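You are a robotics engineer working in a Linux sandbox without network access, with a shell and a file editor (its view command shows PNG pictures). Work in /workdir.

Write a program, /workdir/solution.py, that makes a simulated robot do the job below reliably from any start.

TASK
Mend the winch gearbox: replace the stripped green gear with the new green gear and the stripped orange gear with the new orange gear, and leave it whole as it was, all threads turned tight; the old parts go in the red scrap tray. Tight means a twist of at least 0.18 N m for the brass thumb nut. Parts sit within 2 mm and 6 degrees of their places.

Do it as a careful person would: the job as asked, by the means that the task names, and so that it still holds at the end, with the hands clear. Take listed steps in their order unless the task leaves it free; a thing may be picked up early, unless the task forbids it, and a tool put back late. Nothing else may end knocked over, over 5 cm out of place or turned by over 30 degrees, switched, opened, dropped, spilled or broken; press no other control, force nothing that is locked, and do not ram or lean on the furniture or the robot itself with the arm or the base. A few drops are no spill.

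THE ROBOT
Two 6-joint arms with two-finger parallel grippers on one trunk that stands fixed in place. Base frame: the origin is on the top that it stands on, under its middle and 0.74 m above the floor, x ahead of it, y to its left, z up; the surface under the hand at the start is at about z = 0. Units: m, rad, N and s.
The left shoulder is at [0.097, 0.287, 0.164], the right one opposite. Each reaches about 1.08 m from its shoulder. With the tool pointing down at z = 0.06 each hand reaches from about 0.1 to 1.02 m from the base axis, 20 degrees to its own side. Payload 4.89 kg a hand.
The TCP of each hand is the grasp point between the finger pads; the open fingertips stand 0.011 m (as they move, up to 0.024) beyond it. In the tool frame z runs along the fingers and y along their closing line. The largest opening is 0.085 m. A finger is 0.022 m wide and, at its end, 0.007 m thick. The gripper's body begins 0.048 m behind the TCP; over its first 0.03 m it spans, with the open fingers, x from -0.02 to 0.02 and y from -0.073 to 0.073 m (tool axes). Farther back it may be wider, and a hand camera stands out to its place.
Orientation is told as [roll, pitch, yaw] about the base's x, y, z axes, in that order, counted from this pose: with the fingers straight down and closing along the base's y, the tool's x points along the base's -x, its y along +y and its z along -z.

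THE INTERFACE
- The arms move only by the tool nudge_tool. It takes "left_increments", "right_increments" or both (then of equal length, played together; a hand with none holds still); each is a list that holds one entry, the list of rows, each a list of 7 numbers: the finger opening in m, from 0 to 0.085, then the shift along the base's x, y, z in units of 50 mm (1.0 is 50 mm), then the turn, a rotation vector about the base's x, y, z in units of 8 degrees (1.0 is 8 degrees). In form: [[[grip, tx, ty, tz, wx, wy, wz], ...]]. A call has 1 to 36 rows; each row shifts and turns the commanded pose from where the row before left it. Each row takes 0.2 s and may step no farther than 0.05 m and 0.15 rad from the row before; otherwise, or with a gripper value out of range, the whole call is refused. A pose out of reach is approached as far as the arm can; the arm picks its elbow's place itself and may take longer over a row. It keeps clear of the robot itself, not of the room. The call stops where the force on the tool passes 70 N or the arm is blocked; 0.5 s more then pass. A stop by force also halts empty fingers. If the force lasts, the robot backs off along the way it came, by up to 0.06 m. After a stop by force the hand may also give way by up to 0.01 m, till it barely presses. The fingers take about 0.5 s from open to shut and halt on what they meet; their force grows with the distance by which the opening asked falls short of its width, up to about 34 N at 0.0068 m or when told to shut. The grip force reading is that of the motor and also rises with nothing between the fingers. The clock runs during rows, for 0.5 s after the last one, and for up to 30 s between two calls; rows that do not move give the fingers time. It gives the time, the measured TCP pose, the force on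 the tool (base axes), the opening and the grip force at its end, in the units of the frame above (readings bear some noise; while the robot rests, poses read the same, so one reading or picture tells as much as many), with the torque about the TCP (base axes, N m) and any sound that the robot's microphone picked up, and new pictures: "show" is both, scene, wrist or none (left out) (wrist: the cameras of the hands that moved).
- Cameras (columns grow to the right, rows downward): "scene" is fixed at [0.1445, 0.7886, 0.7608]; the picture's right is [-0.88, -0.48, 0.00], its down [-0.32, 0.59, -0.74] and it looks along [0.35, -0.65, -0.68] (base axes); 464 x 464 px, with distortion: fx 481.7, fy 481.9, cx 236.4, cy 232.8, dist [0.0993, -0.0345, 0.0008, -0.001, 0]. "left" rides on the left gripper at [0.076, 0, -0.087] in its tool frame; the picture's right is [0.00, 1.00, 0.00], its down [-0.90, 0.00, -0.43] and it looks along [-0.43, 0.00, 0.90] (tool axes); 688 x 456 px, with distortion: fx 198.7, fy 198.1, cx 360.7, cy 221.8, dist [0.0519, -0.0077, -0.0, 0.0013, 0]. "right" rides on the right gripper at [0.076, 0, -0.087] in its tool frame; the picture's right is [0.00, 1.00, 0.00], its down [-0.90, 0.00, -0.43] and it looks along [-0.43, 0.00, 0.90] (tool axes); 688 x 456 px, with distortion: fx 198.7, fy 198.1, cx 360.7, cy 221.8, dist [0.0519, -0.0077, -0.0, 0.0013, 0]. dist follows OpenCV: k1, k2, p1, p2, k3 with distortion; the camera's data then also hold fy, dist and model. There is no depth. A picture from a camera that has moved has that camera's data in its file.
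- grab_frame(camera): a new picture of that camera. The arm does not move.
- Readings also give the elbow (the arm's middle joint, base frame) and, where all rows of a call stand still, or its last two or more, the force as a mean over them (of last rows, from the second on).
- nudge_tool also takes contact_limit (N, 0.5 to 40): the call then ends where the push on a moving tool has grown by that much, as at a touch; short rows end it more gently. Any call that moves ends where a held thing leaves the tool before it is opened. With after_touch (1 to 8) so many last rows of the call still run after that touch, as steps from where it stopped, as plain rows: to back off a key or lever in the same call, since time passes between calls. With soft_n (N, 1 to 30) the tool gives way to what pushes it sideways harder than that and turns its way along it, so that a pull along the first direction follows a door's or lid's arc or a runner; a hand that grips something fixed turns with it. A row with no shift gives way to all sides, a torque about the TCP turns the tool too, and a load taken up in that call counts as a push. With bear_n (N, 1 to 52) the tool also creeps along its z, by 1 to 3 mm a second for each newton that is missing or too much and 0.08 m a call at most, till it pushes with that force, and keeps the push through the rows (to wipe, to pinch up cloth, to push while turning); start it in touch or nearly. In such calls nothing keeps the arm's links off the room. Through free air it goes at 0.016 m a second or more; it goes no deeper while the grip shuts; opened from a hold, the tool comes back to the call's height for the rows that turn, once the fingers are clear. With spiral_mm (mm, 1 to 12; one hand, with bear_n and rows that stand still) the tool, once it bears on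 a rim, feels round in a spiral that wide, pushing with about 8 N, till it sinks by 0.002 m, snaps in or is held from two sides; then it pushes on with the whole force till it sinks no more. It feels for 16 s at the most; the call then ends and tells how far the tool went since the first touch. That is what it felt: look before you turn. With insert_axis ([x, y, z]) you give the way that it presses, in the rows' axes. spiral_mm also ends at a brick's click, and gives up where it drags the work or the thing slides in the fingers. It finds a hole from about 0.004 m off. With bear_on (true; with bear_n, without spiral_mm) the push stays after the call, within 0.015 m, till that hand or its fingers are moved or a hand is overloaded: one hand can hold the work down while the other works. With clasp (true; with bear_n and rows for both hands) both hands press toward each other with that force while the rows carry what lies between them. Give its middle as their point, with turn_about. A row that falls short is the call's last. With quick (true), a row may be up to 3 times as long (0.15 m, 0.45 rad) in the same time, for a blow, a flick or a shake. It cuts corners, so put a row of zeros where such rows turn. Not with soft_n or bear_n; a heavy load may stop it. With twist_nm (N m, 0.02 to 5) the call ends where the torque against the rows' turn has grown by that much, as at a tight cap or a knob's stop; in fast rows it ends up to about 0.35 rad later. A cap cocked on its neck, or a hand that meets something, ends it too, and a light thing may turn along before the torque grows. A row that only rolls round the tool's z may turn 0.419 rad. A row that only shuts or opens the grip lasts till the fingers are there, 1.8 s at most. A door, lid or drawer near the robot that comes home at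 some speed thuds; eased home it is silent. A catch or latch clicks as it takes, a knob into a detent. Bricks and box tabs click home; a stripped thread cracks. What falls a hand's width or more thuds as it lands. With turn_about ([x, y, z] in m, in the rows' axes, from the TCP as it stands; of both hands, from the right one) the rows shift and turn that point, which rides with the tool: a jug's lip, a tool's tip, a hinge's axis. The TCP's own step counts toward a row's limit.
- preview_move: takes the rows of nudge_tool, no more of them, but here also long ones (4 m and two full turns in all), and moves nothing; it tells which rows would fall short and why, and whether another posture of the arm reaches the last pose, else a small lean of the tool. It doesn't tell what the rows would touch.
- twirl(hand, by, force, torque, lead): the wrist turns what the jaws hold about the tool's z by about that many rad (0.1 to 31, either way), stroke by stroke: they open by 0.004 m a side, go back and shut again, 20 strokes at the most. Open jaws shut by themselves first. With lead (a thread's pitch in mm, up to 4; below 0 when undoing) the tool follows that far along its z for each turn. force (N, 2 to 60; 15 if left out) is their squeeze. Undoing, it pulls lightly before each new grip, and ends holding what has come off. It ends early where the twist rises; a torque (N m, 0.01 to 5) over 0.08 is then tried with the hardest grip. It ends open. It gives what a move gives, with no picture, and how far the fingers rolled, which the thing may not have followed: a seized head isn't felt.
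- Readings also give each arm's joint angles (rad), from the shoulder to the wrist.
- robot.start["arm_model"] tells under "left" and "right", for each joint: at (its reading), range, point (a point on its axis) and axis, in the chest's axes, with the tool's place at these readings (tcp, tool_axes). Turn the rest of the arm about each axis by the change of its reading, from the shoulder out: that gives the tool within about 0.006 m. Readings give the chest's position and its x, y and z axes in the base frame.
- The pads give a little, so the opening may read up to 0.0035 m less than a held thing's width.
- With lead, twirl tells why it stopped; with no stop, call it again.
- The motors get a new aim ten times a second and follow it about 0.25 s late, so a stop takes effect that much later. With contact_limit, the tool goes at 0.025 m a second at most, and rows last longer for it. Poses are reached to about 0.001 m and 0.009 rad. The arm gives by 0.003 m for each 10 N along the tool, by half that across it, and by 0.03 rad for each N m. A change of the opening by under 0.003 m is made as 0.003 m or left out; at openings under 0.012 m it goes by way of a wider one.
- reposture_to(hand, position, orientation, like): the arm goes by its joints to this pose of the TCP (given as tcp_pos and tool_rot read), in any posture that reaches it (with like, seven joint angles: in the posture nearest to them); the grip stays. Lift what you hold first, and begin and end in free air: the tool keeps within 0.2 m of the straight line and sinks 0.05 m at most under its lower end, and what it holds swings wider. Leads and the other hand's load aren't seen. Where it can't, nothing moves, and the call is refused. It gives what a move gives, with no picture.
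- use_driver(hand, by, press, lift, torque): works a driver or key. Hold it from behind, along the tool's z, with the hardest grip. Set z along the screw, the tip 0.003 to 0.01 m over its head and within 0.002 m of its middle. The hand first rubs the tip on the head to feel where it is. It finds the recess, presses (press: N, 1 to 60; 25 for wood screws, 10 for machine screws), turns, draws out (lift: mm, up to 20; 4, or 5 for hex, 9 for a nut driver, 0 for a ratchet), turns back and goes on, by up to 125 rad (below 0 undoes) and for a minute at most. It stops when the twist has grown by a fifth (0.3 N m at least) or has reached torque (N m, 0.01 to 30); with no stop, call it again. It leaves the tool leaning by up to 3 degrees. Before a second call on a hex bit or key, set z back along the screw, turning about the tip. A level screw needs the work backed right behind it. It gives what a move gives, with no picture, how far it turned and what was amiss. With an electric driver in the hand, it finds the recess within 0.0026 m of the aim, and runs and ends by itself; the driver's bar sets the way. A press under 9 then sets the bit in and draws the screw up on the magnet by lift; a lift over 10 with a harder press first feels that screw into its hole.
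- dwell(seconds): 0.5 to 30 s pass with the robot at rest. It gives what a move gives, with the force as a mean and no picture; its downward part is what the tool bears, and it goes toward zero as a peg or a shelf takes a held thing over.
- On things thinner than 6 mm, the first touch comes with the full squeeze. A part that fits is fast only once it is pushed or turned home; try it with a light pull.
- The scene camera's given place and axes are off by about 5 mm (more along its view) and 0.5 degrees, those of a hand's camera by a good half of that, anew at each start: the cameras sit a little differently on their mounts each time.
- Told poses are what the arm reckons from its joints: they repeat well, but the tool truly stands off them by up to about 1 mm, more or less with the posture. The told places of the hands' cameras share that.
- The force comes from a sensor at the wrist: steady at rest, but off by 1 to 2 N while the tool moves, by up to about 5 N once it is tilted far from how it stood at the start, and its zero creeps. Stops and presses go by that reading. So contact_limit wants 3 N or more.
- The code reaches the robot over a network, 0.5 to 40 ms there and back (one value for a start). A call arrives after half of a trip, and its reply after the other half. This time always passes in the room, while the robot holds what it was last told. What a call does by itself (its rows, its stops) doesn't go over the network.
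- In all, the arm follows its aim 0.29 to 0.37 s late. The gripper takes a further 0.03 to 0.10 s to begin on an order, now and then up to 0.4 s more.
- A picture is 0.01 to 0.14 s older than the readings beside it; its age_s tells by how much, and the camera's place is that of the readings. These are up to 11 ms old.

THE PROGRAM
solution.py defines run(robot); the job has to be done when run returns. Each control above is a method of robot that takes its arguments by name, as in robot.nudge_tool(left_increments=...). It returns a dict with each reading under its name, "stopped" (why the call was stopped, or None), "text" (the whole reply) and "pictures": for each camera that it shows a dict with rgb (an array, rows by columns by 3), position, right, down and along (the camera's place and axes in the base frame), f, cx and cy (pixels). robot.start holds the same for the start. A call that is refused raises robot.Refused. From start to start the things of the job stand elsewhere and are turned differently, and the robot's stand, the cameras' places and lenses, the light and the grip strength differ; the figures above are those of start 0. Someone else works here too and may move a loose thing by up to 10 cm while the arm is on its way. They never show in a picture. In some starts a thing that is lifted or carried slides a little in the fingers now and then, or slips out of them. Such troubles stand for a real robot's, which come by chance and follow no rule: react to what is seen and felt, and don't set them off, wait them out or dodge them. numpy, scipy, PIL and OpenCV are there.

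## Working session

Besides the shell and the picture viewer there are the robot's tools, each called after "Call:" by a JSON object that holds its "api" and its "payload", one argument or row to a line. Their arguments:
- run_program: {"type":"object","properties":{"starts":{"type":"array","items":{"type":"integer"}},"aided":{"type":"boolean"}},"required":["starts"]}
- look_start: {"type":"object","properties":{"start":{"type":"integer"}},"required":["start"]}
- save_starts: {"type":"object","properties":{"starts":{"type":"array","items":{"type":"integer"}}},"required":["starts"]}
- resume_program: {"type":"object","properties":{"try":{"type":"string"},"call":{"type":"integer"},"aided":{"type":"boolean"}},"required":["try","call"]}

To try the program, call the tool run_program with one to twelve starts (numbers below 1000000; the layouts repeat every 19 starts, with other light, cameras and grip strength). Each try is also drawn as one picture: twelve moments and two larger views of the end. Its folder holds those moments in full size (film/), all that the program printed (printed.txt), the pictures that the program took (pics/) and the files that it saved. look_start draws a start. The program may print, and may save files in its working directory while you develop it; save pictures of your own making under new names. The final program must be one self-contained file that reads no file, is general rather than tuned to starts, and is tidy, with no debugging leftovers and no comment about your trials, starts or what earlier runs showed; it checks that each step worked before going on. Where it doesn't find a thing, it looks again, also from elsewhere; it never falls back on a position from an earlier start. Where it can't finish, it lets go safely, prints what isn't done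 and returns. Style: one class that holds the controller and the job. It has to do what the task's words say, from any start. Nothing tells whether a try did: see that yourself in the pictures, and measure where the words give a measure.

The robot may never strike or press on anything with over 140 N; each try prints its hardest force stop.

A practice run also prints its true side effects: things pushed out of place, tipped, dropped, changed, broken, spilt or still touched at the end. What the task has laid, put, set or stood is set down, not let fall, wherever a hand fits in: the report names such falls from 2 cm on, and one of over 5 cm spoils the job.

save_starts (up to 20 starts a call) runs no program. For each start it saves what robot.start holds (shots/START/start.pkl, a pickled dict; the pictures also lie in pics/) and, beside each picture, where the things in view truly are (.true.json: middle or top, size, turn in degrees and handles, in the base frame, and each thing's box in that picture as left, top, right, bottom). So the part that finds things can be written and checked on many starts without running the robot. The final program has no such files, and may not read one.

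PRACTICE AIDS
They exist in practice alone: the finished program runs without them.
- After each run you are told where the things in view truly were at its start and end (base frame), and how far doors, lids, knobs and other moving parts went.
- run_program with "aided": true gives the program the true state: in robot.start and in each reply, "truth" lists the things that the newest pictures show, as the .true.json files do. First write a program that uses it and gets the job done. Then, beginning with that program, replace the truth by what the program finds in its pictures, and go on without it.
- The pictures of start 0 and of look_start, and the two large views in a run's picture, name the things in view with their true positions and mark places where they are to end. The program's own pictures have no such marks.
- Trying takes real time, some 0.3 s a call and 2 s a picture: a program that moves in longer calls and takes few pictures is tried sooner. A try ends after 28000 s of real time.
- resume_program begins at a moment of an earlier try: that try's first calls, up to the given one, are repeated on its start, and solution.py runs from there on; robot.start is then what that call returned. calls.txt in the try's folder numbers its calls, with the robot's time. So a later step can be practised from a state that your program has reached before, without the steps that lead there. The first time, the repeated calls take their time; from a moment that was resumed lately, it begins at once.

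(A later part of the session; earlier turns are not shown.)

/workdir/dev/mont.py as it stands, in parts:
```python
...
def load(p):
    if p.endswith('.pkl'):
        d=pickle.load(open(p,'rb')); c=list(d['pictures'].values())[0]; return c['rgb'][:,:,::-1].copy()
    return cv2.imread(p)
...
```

```bash
cd /workdir; cat solution.py | tail -80; cat dev/geo.py; cat dev/mont.py; cat shots/0/pics/*scene*.true.json | head -150
```

```text
            if s.last[h+'_grasp_force']>5: s.grip[h]=0.0
    def sync(s,h): s.cp[h]=s.pos(h); s.cR[h]=s.rot(h)
    def pos(s,h): return np.array(s.last[h+'_tcp_pos'])
    def rot(s,h): return rpy2R(s.last[h+'_tool_rot'])
    def rows(s,h,p,R,g=None,v=0.045,w=0.14):
        g=s.grip[h] if g is None else g
        d=np.array(p)-s.cp[h]; rv=Rot.from_matrix(R@s.cR[h].T).as_rotvec()
        n=int(max(1,np.ceil(np.linalg.norm(d)/v),np.ceil(np.linalg.norm(rv)/w)))
        return [[g,*(d/n/0.05),*(np.degrees(rv/n)/8)] for _ in range(n)]
    def nudge(s,h,rows,**k):
        s.grip[h]=rows[-1][0]
        for i in range(0,len(rows),36):
            rr=np.array(rows[i:i+36],float)
            s.last=s.r.nudge_tool(**{h+'_increments':[rr.tolist()]},**k)
            s.rep(h); s.extra()
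            d=rr[:,1:4].sum(0)*0.05
            if s.last['stopped'] or 'bear_n' in k:
                if np.linalg.norm(d)>1e-6 and 'bear_n' not in k and 'twist_nm' not in k:
                    u=d/np.linalg.norm(d); s.cp[h]=s.cp[h]+u*(u@(s.pos(h)-s.cp[h]))
                else: s.sync(h)
                if s.last['stopped']: break
            else:
                s.cp[h]=s.cp[h]+d
                for r in rr: s.cR[h]=Rot.from_rotvec(np.radians(r[4:]*8)).as_matrix()@s.cR[h]
        return s.last
    def rep(s,h):
        l=s.last
        print(' t=%.1f'%l['clock'],h[0],l[h+'_tcp_pos'],l[h+'_tool_rot'],'F',l[h+'_contact_force'],'M',l[h+'_moment'],'op',l[h+'_opening'],l[h+'_grasp_force'],'STOP:'+str(l['stopped'])[:110] if l['stopped'] else '')
    def go(s,h,p,rpy=(0,0,0),g=None,v=0.045,w=0.14,**k):
        return s.nudge(h,s.rows(h,p,rpy2R(np.radians(rpy)),g,v,w),**k)
    def by(s,h,d,yaw=0,g=None,v=0.045,w=0.14,**k):
        return s.nudge(h,s.rows(h,s.cp[h]+d,Rot.from_euler('z',yaw,degrees=True).as_matrix()@s.cR[h],g,v,w),**k)
    def setgrip(s,h,g): return s.nudge(h,[[g,0,0,0,0,0,0]])
    def pic(s,c,tag=''):
        r=s.r.grab_frame(camera=c); s.n+=1
        d={k:v for k,v in r.items()}
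        d['state']={k:v for k,v in s.last.items() if k!='pictures'}
        pickle.dump(d,open('f%03d_%s_%s.pkl'%(s.n,c,tag),'wb'))
        return r
    def call(s,name,h,**k):
        s.last=getattr(s.r,name)(**k); s.rep(h); s.extra(); return s.last
    def extra(s):
        for k,v in s.last.items():
            if not (k.startswith('left_') or k.startswith('right_') or k.startswith('chest') or k.startswith('stopped') or k in('text','clock','pictures','truth','stopped') or 'joints allow' in k): print('     >>',k,':',v)
    def tr(s,r,*names):
        for t in r.get('truth',[]):
            if any(n in t['name'] for n in names): print('     T',t['name'],t.get('centre'),t.get('yaw'),t.get('tilt'),t.get('foot_top_z'))
    def strokes(s,h,n,deg,gc=0.02,go=0.031,lead=0.001,**k):
        m=int(np.ceil(abs(deg)/23.9)); rows=[]; wait=k.pop('wait',0)
        for i in range(n):
            rows+=[[gc,0,0,0,0,0,0]]+[[gc,0,0,lead*deg/360/m/0.05,0,0,deg/m/8]]*m+[[gc,0,0,0,0,0,0]]*wait+[[go,0,0,0,0,0,0]]+[[go,0,0,0,0,0,-deg/m/8]]*m
        return s.nudge(h,rows,**k)
def polar(sg,ang,r,z): return [0.06+r*np.cos(np.radians(ang)), sg*(0.42+r*np.sin(np.radians(ang))), z]
def run(robot):
    x=X(robot); x.rep=lambda h:None
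    def pic(tag):
        x.nudge('left',[[x.grip['left'],0,0,0,0,0,0]]); return x.pic('left',tag)
    for h in ('left','right'): x.by(h,[0,0,0.42-x.pos(h)[2]])
    rows=[]
    for a in (0,35,70,105,140): x.go('right',polar(-1,a,0.36,0.42),(0,0,-a))
    h='left'
    x.go(h,[0.35,0.0,0.42]); r=pic('survey')
    T={t['name']:t for t in r['truth']}
    b=T['bearing bar']['centre']
    x.go(h,[b[0],b[1],0.30]); pic('mid')
    x.go(h,[b[0]+0.04,b[1],0.15]); pic('y0')
    x.go(h,[b[0],b[1]+0.05,0.13],(0,0,90)); pic('y90')
    x.go(h,[b[0],b[1],0.13],(0,0,0))
    x.go(h,[b[0],b[1]-0.05,0.13],(0,0,-90)); pic('ym90')
    x.go(h,[b[0],b[1]+0.0897,0.125],(0,0,-90),g=0.04); pic('nutA')
    x.go(h,[b[0],b[1]-0.0897,0.125],(0,0,-90),g=0.04); pic('nutB')
    for n in ('green gear','orange gear'):
        g=T.get(n)
        if g is None: print('no',n); continue
        c=g['centre']; print(n,c)
        if np.hypot(c[0]-0.06,c[1]-0.42)<0.28: continue
        x.go(h,[*x.cp[h][:2],0.15],(0,0,0))
        x.go(h,[c[0],c[1],0.15],(0,0,0))
        x.go(h,[c[0],c[1],0.08],(0,0,0 if c[0]>0.2 else -90)); pic(n[:5])
    x.by(h,[0,0,0.1])
import numpy as np, cv2, pickle, glob
from scipy.spatial.transform import Rotation as Rot
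from scipy.optimize import least_squares
R0=np.diag([-1.,1,-1])
def rpy2R(r): return Rot.from_euler('xyz',r).as_matrix()@R0
class Cam:
    def __init__(s,d,state=None,hand=None,corr=None):
        s.rgb=d['rgb']; s.p=np.array(d['position'],float); s.R=np.array([d['right'],d['down'],d['along']],float).T
        u,_,vt=np.linalg.svd(s.R); s.R=u@vt
        s.K=np.array([[d['f'],0,d['cx']],[0,d.get('fy',d['f']),d['cy']],[0,0,1.]]); s.dist=np.array(d['dist'],float)
        s.p0=s.p.copy(); s.R0=s.R.copy()
        if state is not None:
            s.tp=np.array(state[hand+'_tcp_pos']); s.tR=rpy2R(state[hand+'_tool_rot'])
        if corr is not None: s.fix(corr)
    def fix(s,c):
        s.p=s.p0+s.R0@c[:3]; s.R=s.R0@Rot.from_rotvec(c[3:6]).as_matrix(); return s
    def proj(s,P):
        P=np.asarray(P,float); q=(P-s.p)@s.R
        x=q[...,0]/q[...,2]; y=q[...,1]/q[...,2]; r2=x*x+y*y; k1,k2,p1,p2,k3=s.dist
        f=1+k1*r2+k2*r2*r2+k3*r2**3
        return np.stack([s.K[0,0]*(x*f+2*p1*x*y+p2*(r2+2*x*x))+s.K[0,2], s.K[1,1]*(y*f+p1*(r2+2*y*y)+2*p2*x*y)+s.K[1,2]],-1)
    def ray(s,uv):
        n=cv2.undistortPointsIter(np.array(uv,float).reshape(-1,1,2),s.K,s.dist,None,None,(3,50,1e-9)).reshape(-1,2)
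        return np.c_[n,np.ones(len(n))]@s.R.T
    def at(s,uv,z):
        r=s.ray(uv); return s.p+r*((z-s.p[2])/r[:,2])[:,None]
    def top(s,c,z,half,res=0.0002):
        hx,hy=(half,half) if np.isscalar(half) else half
        xs=c[0]+np.arange(-hx,hx+1e-9,res); ys=c[1]+np.arange(-hy,hy+1e-9,res)
        X,Y=np.meshgrid(xs,ys,indexing='ij'); uv=s.proj(np.stack([X,Y,np.full_like(X,z)],-1)).astype('f4')
        return cv2.remap(s.rgb,uv[...,0],uv[...,1],cv2.INTER_CUBIC)
def loadf(p,corr=None):
    d=pickle.load(open(p,'rb')); h,c=list(d['pictures'].items())[0]
    return Cam(c,d['state'] if h!='scene' else None,h,corr)
def grid(im,half,res,step=0.01):
    hx,hy=(half,half) if np.isscalar(half) else half
    im=im.copy()
    for k in range(-30,31):
        a=int(round((hx+k*step)/res)); b=int(round((hy+k*step)/res))
        if 0<=a<im.shape[0]: im[a,::4]=(255,0,255) if k==0 else (0,255,255)
        if 0<=b<im.shape[1]: im[::4,b]=(255,0,255) if k==0 else (0,255,255)
    return im
def save(im,p='/tmp/m.png'): cv2.imwrite(p,im[:,:,::-1])
import sys,cv2,numpy as np,pickle,glob
def load(p):
    if p.endswith('.pkl'):
        d=pickle.load(open(p,'rb')); c=list(d['pictures'].values())[0]; return c['rgb'][:,:,::-1].copy()
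    return cv2.imread(p)
def mont(paths,cols=2,crop=None,z=1.0,out='/tmp/m.png'):
    ims=[]
    for p in paths:
        i=load(p)
        if crop: i=i[crop[1]:crop[3],crop[0]:crop[2]]
        i=cv2.resize(i,None,fx=z,fy=z,interpolation=cv2.INTER_CUBIC if z>1 else cv2.INTER_AREA)
        cv2.putText(i,p.split('/')[-1][:22],(4,14),0,0.5,(0,255,255),1)
        ims.append(i)
    h=max(i.shape[0] for i in ims); w=max(i.shape[1] for i in ims)
    ims=[cv2.copyMakeBorder(i,0,h-i.shape[0],0,w-i.shape[1],0) for i in ims]
    while len(ims)%cols: ims.append(ims[0]*0)
    cv2.imwrite(out,np.vstack([np.hstack(ims[k:k+cols]) for k in range(0,len(ims),cols)]))
if __name__=='__main__':
    import argparse
    a=argparse.ArgumentParser(); a.add_argument('p',nargs='+'); a.add_argument('-c',type=int,default=2); a.add_argument('-z',type=float,default=1); a.add_argument('-r',default=None); a.add_argument('-o',default='/tmp/m.png')
    a=a.parse_args(); mont(a.p,a.c,list(map(int,a.r.split(','))) if a.r else None,a.z,a.o)
{"time_s": 0.0, "things": [{"name": "bearing bar", "centre": [0.33, 0.084, 0.076], "size": [0.207, 0.03, 0.02], "yaw": -90.0, "tilt": 0, "foot_top_z": [0.066, 0.086], "box": [297, 221, 347, 285]}, {"name": "green gear", "centre": [0.217, 0.138, 0.017], "size": [0.051, 0.051, 0.034], "yaw": -49.0, "tilt": 0, "foot_top_z": [0.0, 0.034], "box": [349, 295, 377, 319]}, {"name": "orange gear", "centre": [0.426, 0.102, 0.013], "size": [0.051, 0.051, 0.025], "yaw": 177.0, "tilt": 0, "foot_top_z": [0.0, 0.025], "box": [265, 251, 288, 270]}, {"name": "blue gear", "centre": [0.33, 0.035, 0.057], "size": [0.051, 0.051, 0.016], "yaw": -90.0, "tilt": 0, "foot_top_z": [0.049, 0.065], "box": [319, 231, 343, 250]}, {"name": "brass thumb nut", "centre": [0.33, 0.174, 0.078], "size": [0.025,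 0.025, 0.015], "yaw": -90.0, "tilt": 0, "foot_top_z": [0.071, 0.086], "box": [300, 266, 314, 279]}, {"name": "brass thumb nut", "centre": [0.33, -0.005, 0.078], "size": [0.025, 0.025, 0.015], "yaw": -90.0, "tilt": 0, "foot_top_z": [0.071, 0.086], "box": [333, 214, 346, 226]}, {"name": "stripped green gear", "centre": [0.332, 0.108, 0.048], "size": [0.051, 0.046, 0.034], "yaw": -90.0, "tilt": 0, "foot_top_z": [0.031, 0.065], "box": [305, 261, 328, 277]}, {"name": "stripped orange gear", "centre": [0.332, 0.072, 0.053], "size": [0.051, 0.046, 0.025], "yaw": -90.0, "tilt": 0, "foot_top_z": [0.04, 0.065], "box": [312, 247, 335, 264]}, {"name": "red scrap tray inside", "top": [0.31, -0.2, 0.004], "size": [0.156, 0.106], "yaw": -90.0}, {"name": "gearbox leaflet", "centre": [0.611, 0.098, 0.133], "size": [0.42, 0.193, 0.265], "yaw": -94.0, "tilt": 0, "foot_top_z": [0.0, 0.265], "box": [102, 116, 285, 309]}]}
```

View /workdir/start0/pics/000_scene.png

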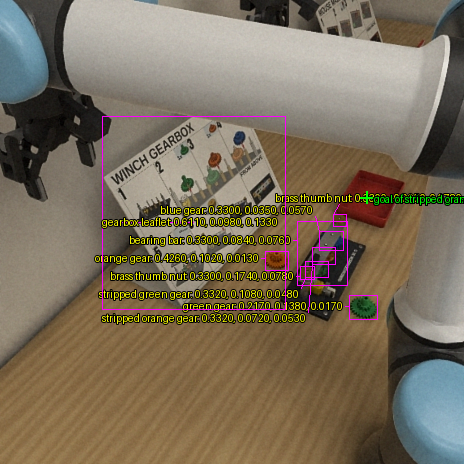

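```bash
cd /workdir; python3 dev/mont.py runs/012_start*/f001* -c 2 -z 1.3; python3 - <<'E'
import json,glob
for s in range(19):
    T={}
    for f in glob.glob(f'shots/{s}/pics/*.true.json'):
        for t in json.load(open(f))['things']:
            T.setdefault(t['name'],t)
    g=lambda n:(T[n].get('centre') or T[n].get('top'))[:2] if n in T else None
    print(s,'bar',g('bearing bar'),T['bearing bar']['yaw'],'G',g('green gear'),'O',g('orange gear'),'tray',g('red scrap tray inside'),'leaf',g('gearbox leaflet'),T.get('gearbox leaflet',{}).get('yaw'),[n for n in T if n not in('bearing bar','green gear','orange gear','red scrap tray inside','gearbox leaflet','blue gear','brass thumb nut','stripped green gear','stripped orange gear')])
E
```

```text
0 bar [0.33, 0.084] -90.0 G [0.217, 0.138] O [0.426, 0.102] tray [0.31, -0.2] leaf [0.611, 0.098] -94.0 []
1 bar [0.33, 0.034] -90.0 G [0.46, 0.278] O [0.298, 0.226] tray [0.31, -0.25] leaf [0.575, -0.082] -105.0 ['red scrap tray']
2 bar [0.28, -0.065] -90.0 G [0.114, 0.109] O [0.309, 0.168] tray [0.26, -0.35] leaf [0.542, -0.154] -99.0 ['red scrap tray']
3 bar [0.28, -0.066] -90.0 G [0.125, 0.026] O [0.145, 0.278] tray [0.26, -0.35] leaf [0.456, -0.085] -91.0 []
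4 bar [0.28, 0.034] -90.0 G None O [0.369, 0.349] tray [0.26, -0.25] leaf [0.479, 0.025] -78.0 ['red scrap tray']
5 bar [0.33, -0.016] -90.0 G [0.443, 0.024] O [0.374, 0.192] tray [0.31, -0.3] leaf [0.603, 0.027] -87.0 ['red scrap tray']
6 bar [0.33, 0.034] -90.0 G [0.223, 0.291] O [0.367, 0.198] tray [0.31, -0.25] leaf [0.586, -0.004] -86.0 ['red scrap tray']
7 bar [0.28, 0.034] -90.0 G [0.294, 0.224] O [0.486, 0.289] tray [0.26, -0.25] leaf [0.51, -0.038] -86.0 []
8 bar [0.33, 0.084] -90.0 G [0.431, 0.147] O [0.157, 0.048] tray [0.31, -0.2] leaf [0.596, 0.187] -93.0 ['red scrap tray']
9 bar [0.28, -0.066] -90.0 G [0.365, -0.115] O [0.332, 0.192] tray [0.26, -0.35] leaf [0.556, -0.01] -88.0 []
10 bar [0.28, -0.115] -90.0 G [0.135, -0.065] O [0.377, -0.145] tray None leaf [0.561, -0.133] -91.0 ['maze wall']
11 bar [0.33, -0.016] -90.0 G None O [0.383, 0.286] tray None leaf [0.575, 0.085] -85.0 ['red scrap tray']
12 bar [0.33, -0.066] -90.0 G [0.395, 0.108] O [0.197, 0.096] tray [0.31, -0.35] leaf [0.579, 0.043] -91.0 ['maze wall']
13 bar [0.28, 0.034] -90.0 G [0.381, 0.21] O [0.14, 0.27] tray [0.26, -0.25] leaf [0.55, -0.03] -92.0 ['red scrap tray']
14 bar [0.28, -0.065] -90.0 G [0.342, 0.121] O [0.384, 0.007] tray [0.26, -0.35] leaf [0.555, -0.062] -93.0 ['maze wall', 'red scrap tray']
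15 bar [0.28, -0.016] -90.0 G [0.141, 0.131] O [0.384, -0.047] tray [0.26, -0.3] leaf [0.557, 0.066] -90.0 ['maze wall']
16 bar [0.33, -0.016] -90.0 G [0.307, 0.2] O None tray [0.31, -0.3] leaf [0.559, -0.039] -86.0 ['red scrap tray']
17 bar [0.28, -0.016] -90.0 G [0.142, -0.008] O [0.123, 0.204] tray [0.26, -0.3] leaf [0.549, -0.068] -88.0 ['red scrap tray']
18 bar [0.33, 0.084] -90.0 G [0.205, 0.039] O [0.4, 0.167] tray [0.31, -0.2] leaf [0.58, -0.006] -79.0 ['red scrap tray']
```

View /tmp/m.png

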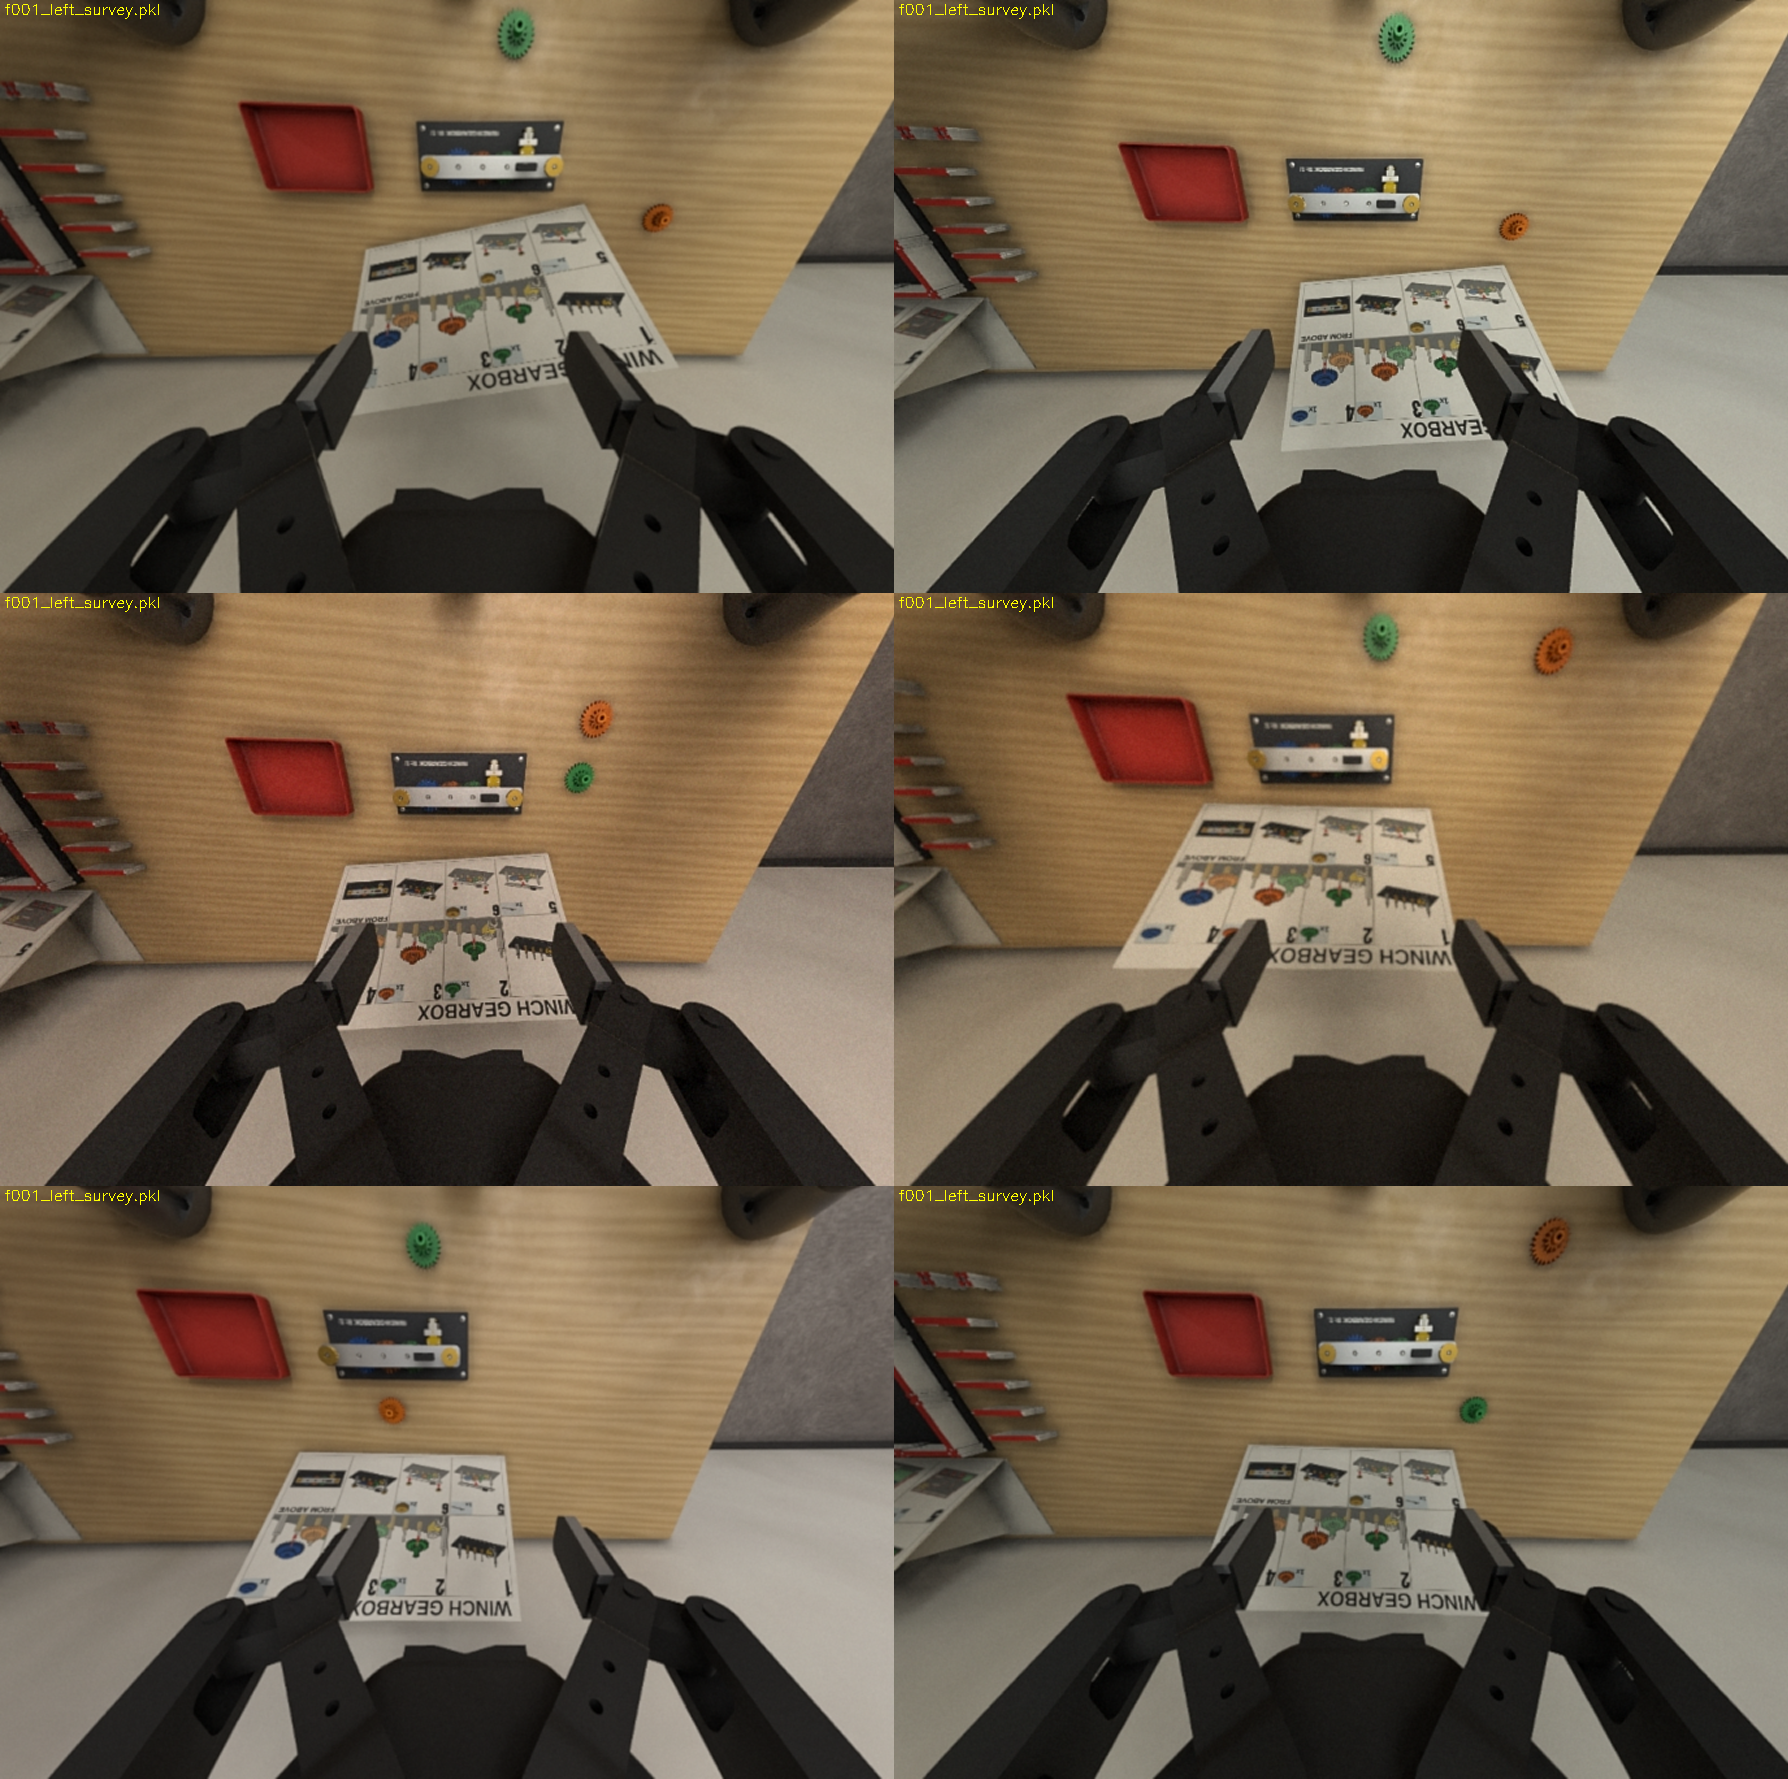

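```bash
cd /workdir; for r in 006 007 008 009; do echo "=== $r"; sed -n '/^def run/,$p' runs/${r}_start0/solution.py; done
```

```text
=== 006
def run(robot):
    x=X(robot); h='right'
    x.go('left',[0.5,0.6,0.38])
    x.go(h,[0.33,0.0,0.37])
    for (y,park,wait) in ((0.174,[0.2,0.05],1),(-0.005,[0.2,-0.02],2)):
        x.go(h,[0.33,y,0.15],(0,0,40),g=0.034)
        x.go(h,[0.33,y,0.0975],(0,0,40),v=0.01)
        for i in range(11):
            x.strokes(h,2,100,wait=wait)
            x.tr(x.pic(h,'s'),'nut') if i in (0,1,9,10) else 0
            x.sync(h); x.go(h,[0.33,y,0.0975+(i+1)*0.00055],(0,0,40))
        for k in range(8):
            x.setgrip(h,0.02)
            x.by(h,[0,0,0.0003],90,w=0.4)
            r=x.by(h,[0,0,0.010],v=0.001,contact_limit=6)
            x.tr(x.pic(h,'up'),'nut')
            if not r['stopped']: break
            x.setgrip(h,0.031); x.sync(h); x.go(h,[0.33,y,0.1035],(0,0,40),w=0.14)
        else: return
        x.by(h,[0,0,0.025])
        x.go(h,park+[0.14],(0,0,90))
        x.go(h,park+[0.035],(0,0,90),v=0.03)
        x.go(h,park+[0.02],(0,0,90),v=0.002,contact_limit=4)
        x.setgrip(h,0.04)
        x.go(h,park+[0.14],(0,0,90))
    x.go(h,[0.33,0.133,0.14],(0,0,90),g=0.03)
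    x.tr(x.pic(h,'bar'),'bar')
    x.go(h,[0.33,0.133,0.0975],(0,0,90),v=0.01)
    x.tr(x.pic(h,'bar'),'bar')
    x.setgrip(h,0.0)
    x.tr(x.pic(h,'bar'),'bar')
    for i in range(5):
        if x.by(h,[0,0,0.004],v=0.002,contact_limit=10)['stopped']: return
    x.tr(x.pic(h,'bar'),'bar')
    x.go(h,[0.33,0.133,0.14],(0,0,90))
    x.tr(x.pic(h,'bar'),'bar')
    x.go(h,[0.41,-0.04,0.14],(0,0,90))
    x.tr(x.pic(h,'bar'),'bar')
    x.go(h,[0.41,-0.04,0.04],(0,0,90),v=0.03)
    x.go(h,[0.41,-0.04,0.02],(0,0,90),v=0.002,contact_limit=4)
    x.setgrip(h,0.04)
    x.go(h,[0.41,-0.04,0.14],(0,0,90),g=0.085)
    x.tr(x.pic(h,'bardown'),'bar')
    for p,r in (([0.33,0.084,0.11],(0,0,90)),([0.33,0.15,0.11],(0,0,90)),([0.33,0.084,0.11],(0,0,0)),([0.27,0.084,0.11],(0,-40,0)),([0.33,0.03,0.11],(0,0,-90))):
        x.go(h,p,r); x.pic(h,'open')
    x.go(h,[0.33,0.035,0.12],(0,0,0));x.go(h,[0.33,0.035,0.12],(0,0,90))
=== 007
def run(robot):
    x=X(robot); h='right'; Y=(0,0,90)
    S={'blue':0.0354,'orange':0.0716,'green':0.1078}
    for name,park,zt in (('blue',[0.2,-0.10],0.0),('orange',[0.33,-0.17],0.004),('green',[0.33,-0.235],0.004)):
        y=S[name]; z=0.0815 if name!='green' else 0.0735
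        x.go(h,[0.3297,y,0.12],Y,g=0.045 if name=='blue' else 0.03)
        x.go(h,[0.3297,y,z],Y,v=0.01)
        x.setgrip(h,0.0)
        x.tr(x.pic(h,name+'_on'),name)
        x.by(h,[0,0,0.05],v=0.005,contact_limit=10)
        x.tr(x.pic(h,name+'_up'),name)
        x.go(h,park+[0.135],Y)
        x.go(h,park+[0.07],Y,v=0.03)
        x.go(h,park+[0.02],Y,v=0.004,contact_limit=4)
        x.setgrip(h,0.05)
        x.go(h,park+[0.135],Y)
        x.tr(x.pic(h,name+'_parked'),name)
    for p,r in (([0.33,0.15,0.11],(0,0,90)),([0.33,0.084,0.11],(0,0,0)),([0.27,0.084,0.11],(0,-40,0)),([0.33,0.084,0.13],(0,0,0))):
        x.go(h,p,r); x.pic(h,'bare')
    for name,at,z in (('green',[0.217,0.138],0.0425),('orange',[0.426,0.102],0.0415),('blue',[0.2,-0.1],0.0325)):
        y=S[name]
        x.go(h,at+[0.135],Y,g=0.045)
        x.go(h,at+[z+0.03],Y); x.tr(x.pic(h,name+'_over'),name)
        x.go(h,at+[z],Y,v=0.01)
        x.setgrip(h,0.0); x.tr(x.pic(h,name+'_grip'),name)
        x.go(h,at+[0.135],Y,v=0.03)
        x.go(h,[0.3297,y,0.135],Y)
        x.go(h,[0.3297,y,z+0.076],Y,v=0.01); x.tr(x.pic(h,name+'_hover'),name)
        x.go(h,[0.3297,y,0.06],Y,v=0.002,contact_limit=4); x.tr(x.pic(h,name+'_touch'),name)
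        for i in range(10):
            x.nudge(h,[[0,0,0,0,0,0,2/8/2]]*2,bear_n=4)
        x.tr(x.pic(h,name+'_in'),name)
        x.setgrip(h,0.045)
        x.go(h,[0.3297,y,0.135],Y); x.tr(x.pic(h,name+'_done'),name)
=== 008
def run(robot):
    x=X(robot); h='right'; Y=(0,0,90); name='stripped green'; park=[0.33,-0.235]
    x.tr(x.pic(h,'a'),name)
    x.go(h,park+[0.135],Y); x.tr(x.pic(h,'b'),name)
    x.go(h,park+[0.07],Y,v=0.03); x.tr(x.pic(h,'c'),name)
    x.go(h,park+[0.02],Y,v=0.004,contact_limit=4); x.tr(x.pic(h,'d'),name)
    x.setgrip(h,0.05); x.tr(x.pic(h,'e'),name)
    x.go(h,park+[0.135],Y); x.tr(x.pic(h,'f'),name)
=== 009
def run(robot):
    x=X(robot); h='right'; Y=(0,0,90)
    at=[0.4105,-0.0400]
    x.go(h,at+[0.14],Y,g=0.03); x.go(h,at+[0.06],Y); x.go(h,at+[0.0315],Y,v=0.01); x.setgrip(h,0.0); x.tr(x.pic(h,'bar'),'bar')
    x.go(h,at+[0.14],Y,v=0.03); x.tr(x.pic(h,'bar'),'bar')
    x.go(h,[0.3297,0.1327,0.14],Y,v=0.03)
    x.go(h,[0.3297,0.1327,0.121],Y,v=0.01); x.tr(x.pic(h,'barhover'),'bar')
    for i in range(4):
        x.go(h,[0.3297,0.1327,0.092],Y,v=0.002,contact_limit=4+3*i); x.tr(x.pic(h,'bartouch'),'bar')
        if x.pos(h)[2]<0.0985: break
    else: return
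    x.setgrip(h,0.03); x.go(h,[0.3297,0.1327,0.14],Y); x.tr(x.pic(h,'bardone'),'bar')
    for at,y,mode in (([0.2005,0.05],0.1743,0),([0.2,-0.0208],-0.005,1)):
        x.go(h,at+[0.14],Y,g=0.04); x.go(h,at+[0.05],Y);  x.go(h,at+[0.0265],Y,v=0.01); x.setgrip(h,0.0); x.tr(x.pic(h,'nut'),'nut')
        x.go(h,at+[0.14],Y,v=0.03); x.go(h,[0.3297,y,0.14],(0,0,132),v=0.03); x.go(h,[0.3297,y,0.116],(0,0,132),v=0.01); x.tr(x.pic(h,'nuthover'),'nut')
        x.go(h,[0.3297,y,0.095],(0,0,132),v=0.002,contact_limit=4); x.tr(x.pic(h,'nuttouch'),'nut')
        x.go(h,[0.3297,y,0.095],(0,0,132),v=0.002,contact_limit=4)
        z=x.pos(h)[2]
        x.nudge(h,[[0,0,0,0,0,0,-84/8/8]]*8+[[0,0,0,0,0,0,0]],bear_n=5); x.tr(x.pic(h,'nutturn'),'nut')
        x.setgrip(h,0.031); x.go(h,[0.3297,y,z],(0,0,132),w=0.14)
        for i in range(16):
            r=x.strokes(h,2,-84,wait=1,twist_nm=0.08)
            if i<3 or r['stopped']: x.tr(x.pic(h,'s'),'nut')
            if r['stopped']: break
            x.sync(h); x.go(h,[0.3297,y,z-(i+1)*0.00047],(0,0,132))
        x.setgrip(h,0.031); x.sync(h); x.go(h,[0.3297,y,0.0975],(0,0,132))
        if mode==0:
            x.setgrip(h,0.0)
            for i in range(30):
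                r=x.by(h,[0,0,0],-1)
                if abs(r['right_moment'][2])>0.3: break
            x.tr(x.pic(h,'t'),'nut')
            x.setgrip(h,0.031)
        else:
            x.call('twirl',h,hand=h,by=1.5,force=20,torque=0.3,lead=1.0); x.tr(x.pic(h,'t'),'nut'); x.sync(h); x.grip[h]=0.04
        x.go(h,[0.3297,y,0.14],Y)
```

```bash
cd /workdir; grep -v '^     T' runs/009_start0/printed.txt | cut -c1-220 | tail -90
```

```text
 t=471.8 r [0.3294, 0.1742, 0.1037] [-0.005, 0.002, 2.3] F [0.0, -0.9, -0.1] M [0.15, 0.0, -0.01] op 0.0308 0.0 
 t=478.8 r [0.3294, 0.1741, 0.103] [-0.002, -0.004, 2.306] F [-0.3, -0.5, 0.4] M [0.08, -0.05, -0.02] op 0.0313 0.0 
 t=479.7 r [0.3294, 0.1742, 0.1029] [0.0, 0.005, 2.297] F [-0.8, -0.8, 0.1] M [0.13, -0.12, -0.02] op 0.0313 0.1 
 t=487.0 r [0.3299, 0.1744, 0.1033] [0.0, 0.005, 2.304] F [-0.8, -0.3, -0.5] M [0.05, -0.1, -0.02] op 0.0316 0.2 
 t=487.8 r [0.3298, 0.1745, 0.1033] [0.0, 0.005, 2.3] F [-0.9, -0.5, -0.5] M [0.08, -0.11, -0.02] op 0.0316 0.1 
 t=494.9 r [0.3294, 0.1741, 0.1024] [0.002, -0.005, 2.3] F [-0.5, 0.4, 0.2] M [-0.04, -0.06, -0.02] op 0.0313 0.1 
 t=495.8 r [0.3293, 0.1741, 0.1024] [-0.003, 0.005, 2.3] F [0.1, 0.0, -0.3] M [0.03, 0.03, -0.02] op 0.0313 0.1 
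 t=502.4 r [0.3302, 0.1744, 0.1016] [0.0, 0.001, 2.302] F [-0.5, -0.2, -0.1] M [0.06, -0.07, -0.02] op 0.0316 0.1 
 t=503.3 r [0.3295, 0.1742, 0.1024] [0.0, 0.001, 2.3] F [0.2, -0.2, -0.4] M [0.05, 0.03, -0.02] op 0.0316 0.0 
 t=510.3 r [0.3295, 0.1741, 0.1014] [0.0, 0.0, 2.304] F [-0.4, 0.0, -0.4] M [0.04, -0.06, -0.01] op 0.0313 0.0 
 t=511.2 r [0.3294, 0.1741, 0.1014] [0.0, 0.0, 2.3] F [-0.4, 0.0, -0.4] M [0.03, -0.05, -0.01] op 0.0313 0.1 
 t=515.9 r [0.3295, 0.1741, 0.1011] [0.002, 0.0, 1.595] F [-1.2, -0.2, -0.4] M [0.11, -0.08, -0.12] op 0.0252 20.8 STOP:stopped in row 16 (right hand): the torque grew by the amount asked; the commanded pose is now the m
 t=516.9 r [0.3295, 0.1742, 0.1011] [0.002, 0.0, 1.616] F [-0.9, -0.2, -0.2] M [0.06, -0.13, -0.02] op 0.0316 0.1 
 t=518.6 r [0.3295, 0.1742, 0.0972] [0.003, 0.0, 2.309] F [-0.4, -0.5, 0.3] M [0.1, -0.05, -0.02] op 0.0316 0.0 
 t=519.7 r [0.3295, 0.1742, 0.0974] [0.003, 0.0, 2.309] F [-0.4, -0.4, 0.1] M [0.1, -0.05, -0.03] op 0.026 33.8 
 t=520.5 r [0.3295, 0.1742, 0.0974] [0.003, 0.0, 2.295] F [-0.7, -0.3, 0.0] M [0.04, -0.07, 0.09] op 0.026 33.7 
 t=521.4 r [0.3295, 0.1742, 0.0974] [0.003, 0.0, 2.279] F [-0.3, 0.4, 0.2] M [-0.04, -0.08, 0.08] op 0.026 33.9 
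 t=522.3 r [0.3295, 0.1742, 0.0973] [0.002, 0.002, 2.257] F [-1.2, 0.1, 0.4] M [0.06, -0.18, 0.12] op 0.026 34.2 
 t=523.1 r [0.3295, 0.1742, 0.0973] [0.0, 0.0, 2.243] F [-0.8, 0.4, 0.7] M [0.07, -0.16, 0.13] op 0.026 34.0 
 t=524.0 r [0.3294, 0.1742, 0.0973] [-0.001, 0.002, 2.227] F [0.1, -0.4, 1.2] M [0.03, -0.02, 0.16] op 0.026 33.7 
 t=524.9 r [0.3294, 0.1742, 0.0973] [0.0, 0.002, 2.209] F [0.0, -0.5, 0.5] M [0.15, -0.01, 0.17] op 0.026 33.9 
 t=525.7 r [0.3294, 0.1742, 0.0973] [0.0, 0.002, 2.192] F [-0.2, -0.5, 0.5] M [0.12, -0.04, 0.16] op 0.026 33.8 
 t=526.6 r [0.3294, 0.1743, 0.0973] [-0.002, 0.002, 2.175] F [-0.4, -1.1, 0.9] M [0.17, -0.04, 0.15] op 0.0257 33.9 
 t=527.4 r [0.3294, 0.1743, 0.0973] [-0.002, 0.002, 2.157] F [0.1, -0.6, 0.4] M [0.19, 0.01, 0.11] op 0.0257 33.6 
 t=528.3 r [0.3294, 0.1743, 0.0973] [-0.002, 0.002, 2.14] F [0.4, -1.4, 0.3] M [0.24, 0.02, 0.15] op 0.0257 33.8 
 t=529.2 r [0.3293, 0.1744, 0.0973] [-0.002, 0.002, 2.12] F [-0.5, -0.8, 0.8] M [0.18, -0.07, 0.11] op 0.0257 33.1 
 t=530.0 r [0.3293, 0.1744, 0.0973] [-0.002, 0.002, 2.102] F [0.0, -0.6, 0.1] M [0.16, -0.06, 0.1] op 0.0257 33.9 
 t=530.9 r [0.3293, 0.1744, 0.0973] [-0.002, 0.001, 2.087] F [-0.2, -1.4, 0.8] M [0.19, -0.01, 0.1] op 0.0257 33.7 
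 t=531.8 r [0.3293, 0.1744, 0.0973] [-0.002, 0.002, 2.065] F [-0.4, -1.0, 0.2] M [0.14, -0.05, 0.05] op 0.0257 33.6 
 t=532.6 r [0.3293, 0.1744, 0.0973] [-0.002, 0.002, 2.051] F [-0.1, -0.6, 1.0] M [0.03, 0.01, 0.08] op 0.0257 33.6 
 t=533.5 r [0.3293, 0.1745, 0.0973] [-0.002, 0.002, 2.031] F [-0.4, -0.3, 0.3] M [0.17, -0.05, 0.12] op 0.0252 33.9 
 t=534.4 r [0.3293, 0.1745, 0.0973] [-0.002, 0.002, 2.018] F [-0.8, -0.5, 0.5] M [0.15, -0.08, 0.12] op 0.0252 34.0 
 t=535.2 r [0.3293, 0.1745, 0.0973] [-0.002, 0.002, 2.0] F [-0.5, -0.6, 1.5] M [0.09, -0.02, 0.15] op 0.0252 34.3 
 t=536.1 r [0.3293, 0.1745, 0.0973] [0.0, 0.002, 1.984] F [-0.8, -0.8, 1.2] M [0.13, -0.09, 0.17] op 0.0252 34.0 
 t=537.0 r [0.3293, 0.1746, 0.0973] [-0.002, 0.002, 1.962] F [-0.2, -0.2, 0.3] M [0.06, -0.05, 0.17] op 0.0252 33.9 
 t=537.8 r [0.3293, 0.1746, 0.0973] [-0.002, 0.003, 1.948] F [-1.1, -0.5, 0.0] M [0.12, -0.23, 0.19] op 0.0252 33.4 
 t=538.7 r [0.3294, 0.1745, 0.0973] [-0.002, 0.002, 1.928] F [-1.0, 3.0, 0.1] M [0.02, -0.01, 0.2] op 0.0252 33.6 
 t=539.5 r [0.3294, 0.1744, 0.0973] [-0.002, 0.0, 1.916] F [0.0, -1.2, 0.4] M [0.15, -0.05, 0.21] op 0.0252 33.8 
 t=540.4 r [0.3294, 0.1745, 0.0973] [0.0, 0.002, 1.897] F [0.2, -0.8, 0.6] M [0.22, -0.13, 0.28] op 0.0252 33.4 
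 t=541.3 r [0.3294, 0.1745, 0.0973] [0.0, 0.002, 1.876] F [0.2, -1.0, 0.2] M [0.24, 0.03, 0.25] op 0.0252 33.7 
 t=542.1 r [0.3294, 0.1745, 0.0973] [0.0, 0.002, 1.866] F [-1.0, -2.2, 1.3] M [0.18, -0.21, 0.23] op 0.0252 34.0 
 t=543.0 r [0.3294, 0.1745, 0.0973] [0.0, 0.002, 1.845] F [0.2, -1.7, 2.3] M [0.1, 0.03, 0.29] op 0.0252 33.8 
 t=543.9 r [0.3294, 0.1746, 0.0973] [0.0, 0.002, 1.826] F [-0.7, -1.0, 0.2] M [0.24, 0.01, 0.24] op 0.0252 33.3 
 t=544.7 r [0.3294, 0.1746, 0.0973] [0.0, 0.0, 1.812] F [-1.2, -1.4, 0.6] M [0.13, -0.25, 0.3] op 0.0252 33.9 
 t=545.6 r [0.3294, 0.1746, 0.0973] [0.0, 0.001, 1.792] F [-0.9, -0.8, 1.1] M [0.14, 0.03, 0.29] op 0.0252 34.4 
 t=546.7 r [0.3294, 0.1746, 0.0972] [0.0, 0.0, 1.782] F [-0.4, -1.0, 0.2] M [0.17, -0.06, -0.01] op 0.0313 0.1 
 t=547.7 r [0.3291, 0.1743, 0.1403] [0.0, 0.0, 1.576] F [-0.5, -1.0, -0.4] M [0.17, -0.06, -0.03] op 0.0313 0.1 
 t=549.6 r [0.2, -0.0208, 0.1403] [-0.002, -0.004, 1.576] F [-0.7, -0.3, -0.4] M [0.08, -0.09, -0.03] op 0.0405 0.1 
 t=550.9 r [0.1996, -0.0207, 0.05] [0.0, 0.002, 1.576] F [-0.4, -0.1, 0.4] M [0.05, -0.05, -0.01] op 0.0405 0.0 
 t=552.1 r [0.1998, -0.0205, 0.0269] [0.0, 0.0, 1.576] F [0.4, 0.0, 0.3] M [0.03, 0.05, 0.0] op 0.0405 0.0 
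 t=553.2 r [0.1997, -0.0205, 0.0269] [0.0, 0.0, 1.576] F [0.0, -0.3, 0.4] M [0.07, 0.04, 0.0] op 0.0252 33.5 
 t=554.7 r [0.1995, -0.0209, 0.1405] [0.0, 0.0, 1.576] F [-0.5, 0.2, -0.3] M [0.01, -0.06, -0.04] op 0.0252 33.9 
 t=556.5 r [0.3298, -0.0052, 0.1402] [0.002, -0.003, 2.305] F [-1.2, -1.1, -0.6] M [0.17, -0.16, -0.01] op 0.0252 33.6 
 t=557.8 r [0.3295, -0.0055, 0.1166] [0.0, -0.003, 2.304] F [-0.9, -1.7, 0.3] M [0.26, -0.13, -0.01] op 0.0252 33.6 
 t=560.3 r [0.3294, -0.0049, 0.104] [-0.002, -0.003, 2.304] F [-1.2, -0.6, 0.1] M [0.17, -0.19, -0.01] op 0.0252 34.0 STOP:stopped in row 10 (right hand): the force on the tool changed by as much as was asked; the comman
 t=561.4 r [0.3294, -0.0049, 0.104] [-0.002, -0.003, 2.304] F [-1.1, -0.7, 0.1] M [0.15, -0.2, 0.0] op 0.0252 33.5 STOP:stopped in row 3 (right hand): the force on the tool changed by as much as was asked; the commanded 
 t=563.9 r [0.3295, -0.0047, 0.1037] [-0.004, 0.002, 0.838] F [-0.8, -0.9, 3.8] M [0.09, -0.03, 0.02] op 0.0252 34.0 
 t=564.9 r [0.3295, -0.0049, 0.1028] [-0.004, 0.002, 0.838] F [-0.1, -1.0, 0.8] M [0.17, 0.0, -0.01] op 0.0313 0.0 
 t=567.8 r [0.3294, -0.0048, 0.1025] [0.0, 0.0, 2.307] F [0.3, -0.9, 0.5] M [0.16, 0.05, -0.01] op 0.0313 0.0 
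 t=574.5 r [0.3296, -0.0046, 0.1016] [0.002, 0.0, 2.307] F [-0.7, -0.6, 0.3] M [0.11, -0.1, -0.02] op 0.0308 0.0 
 t=575.4 r [0.3304, -0.0056, 0.1036] [0.001, 0.0, 2.304] F [-1.1, -0.1, -1.1] M [0.04, -0.14, -0.03] op 0.0308 0.0 
 t=582.0 r [0.3296, -0.0059, 0.1023] [0.002, 0.0, 2.309] F [-0.6, -0.7, 0.2] M [0.13, -0.06, -0.02] op 0.0316 0.0 
 t=582.9 r [0.33, -0.0046, 0.1034] [0.002, 0.0, 2.3] F [0.3, -0.4, 0.3] M [0.09, 0.05, -0.02] op 0.0316 0.1 
 t=590.0 r [0.3295, -0.0049, 0.1025] [-0.005, -0.004, 2.304] F [-0.9, -0.8, 0.0] M [0.14, -0.11, -0.01] op 0.0313 0.1 
 t=590.9 r [0.3295, -0.0048, 0.1025] [0.005, 0.003, 2.302] F [-0.1, -1.0, 0.1] M [0.17, -0.02, -0.02] op 0.0313 0.1 
 t=597.5 r [0.3296, -0.0048, 0.1018] [0.003, 0.005, 2.3] F [-1.0, -0.9, -0.2] M [0.15, -0.13, -0.02] op 0.0308 0.1 
 t=598.4 r [0.3296, -0.0048, 0.1017] [0.001, -0.004, 2.299] F [-1.1, -0.8, -0.4] M [0.14, -0.14, -0.03] op 0.0308 0.0 
 t=605.7 r [0.3296, -0.0048, 0.1013] [0.003, -0.005, 2.302] F [-0.6, -0.2, 0.3] M [0.05, -0.07, -0.02] op 0.0308 0.1 
 t=606.5 r [0.3299, -0.0058, 0.1015] [-0.003, 0.005, 2.302] F [-0.2, -0.1, 0.1] M [0.05, -0.01, -0.01] op 0.0308 0.1 
 t=613.4 r [0.3303, -0.0048, 0.1009] [0.0, 0.005, 2.307] F [-0.1, 0.0, 0.3] M [0.02, -0.01, -0.01] op 0.0308 0.0 
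 t=614.2 r [0.3295, -0.0053, 0.1017] [-0.004, -0.004, 2.297] F [-0.5, 0.5, 0.5] M [-0.04, -0.05, -0.02] op 0.0308 0.1 
 t=621.5 r [0.3298, -0.0048, 0.1003] [-0.003, 0.0, 2.302] F [-1.1, -1.1, 0.0] M [0.18, -0.14, -0.01] op 0.0308 0.1 
 t=622.4 r [0.3288, -0.0053, 0.1011] [-0.004, 0.0, 2.299] F [-0.7, -1.0, 0.0] M [0.18, -0.09, -0.01] op 0.0308 0.0 
 t=629.0 r [0.3294, -0.0052, 0.1] [0.004, -0.005, 2.304] F [0.0, -0.8, -0.1] M [0.16, 0.02, -0.02] op 0.0308 0.1 
 t=629.9 r [0.3293, -0.0052, 0.1] [-0.003, 0.005, 2.304] F [-0.3, -1.2, -0.6] M [0.19, -0.03, -0.02] op 0.0308 0.1 
 t=636.2 r [0.3295, -0.005, 0.0994] [0.0, 0.002, 2.308] F [-0.2, -0.5, 0.1] M [0.09, -0.01, -0.02] op 0.0308 0.0 
 t=637.0 r [0.3299, -0.006, 0.0994] [0.0, 0.002, 2.299] F [-0.9, 0.0, 0.4] M [0.02, -0.11, -0.02] op 0.0308 0.0 
 t=643.9 r [0.3295, -0.0054, 0.099] [-0.005, 0.0, 2.302] F [-1.2, -0.9, 0.4] M [0.17, -0.16, -0.02] op 0.0313 0.1 
 t=644.8 r [0.3295, -0.0054, 0.0988] [0.003, -0.002, 2.301] F [-0.8, -0.9, 0.4] M [0.15, -0.09, -0.03] op 0.0313 0.0 
 t=651.2 r [0.3302, -0.0048, 0.0985] [0.005, 0.0, 2.303] F [-0.5, -0.3, -0.2] M [0.07, -0.06, -0.03] op 0.0308 0.0 
 t=652.1 r [0.3295, -0.0052, 0.0984] [-0.004, 0.002, 2.3] F [-0.9, -0.4, 0.4] M [0.09, -0.11, -0.04] op 0.0308 0.0 
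 t=660.0 r [0.3297, -0.0046, 0.0978] [0.0, 0.0, 2.301] F [-0.7, -1.2, -0.3] M [0.2, -0.08, -0.01] op 0.0313 0.1 
 t=660.8 r [0.3302, -0.0056, 0.0988] [0.0, 0.0, 2.307] F [-1.1, -1.1, -0.4] M [0.19, -0.14, -0.03] op 0.0313 0.0 
 t=665.7 r [0.3296, -0.0051, 0.0983] [-0.003, 0.0, 2.185] F [-0.7, 0.2, -0.2] M [0.01, -0.1, -0.09] op 0.0252 20.3 STOP:stopped in row 14 (right hand): the torque grew by the amount asked; the commanded pose is now the m
 t=666.8 r [0.3296, -0.0051, 0.0983] [-0.004, 0.0, 2.197] F [-1.4, 0.2, 0.3] M [0.0, -0.19, -0.02] op 0.0316 0.0 
 t=667.7 r [0.3297, -0.0052, 0.0971] [-0.003, 0.0, 2.308] F [-0.4, -0.8, 0.3] M [0.15, -0.04, -0.03] op 0.0316 0.1 
 t=680.3 r [0.3296, -0.0047, 0.097] [-0.003, 0.004, 1.855] F [-0.8, -1.2, -0.2] M [0.2, -0.09, -0.02] op 0.0384 0.0 STOP:the twist at the wrist rose to the torque asked for
     >> fingers rolled : 0.14
     >> strokes : 2
 t=681.6 r [0.3294, -0.0046, 0.1404] [0.002, -0.002, 1.572] F [-0.6, -0.6, -0.6] M [0.11, -0.08, -0.05] op 0.0411 0.1 
```

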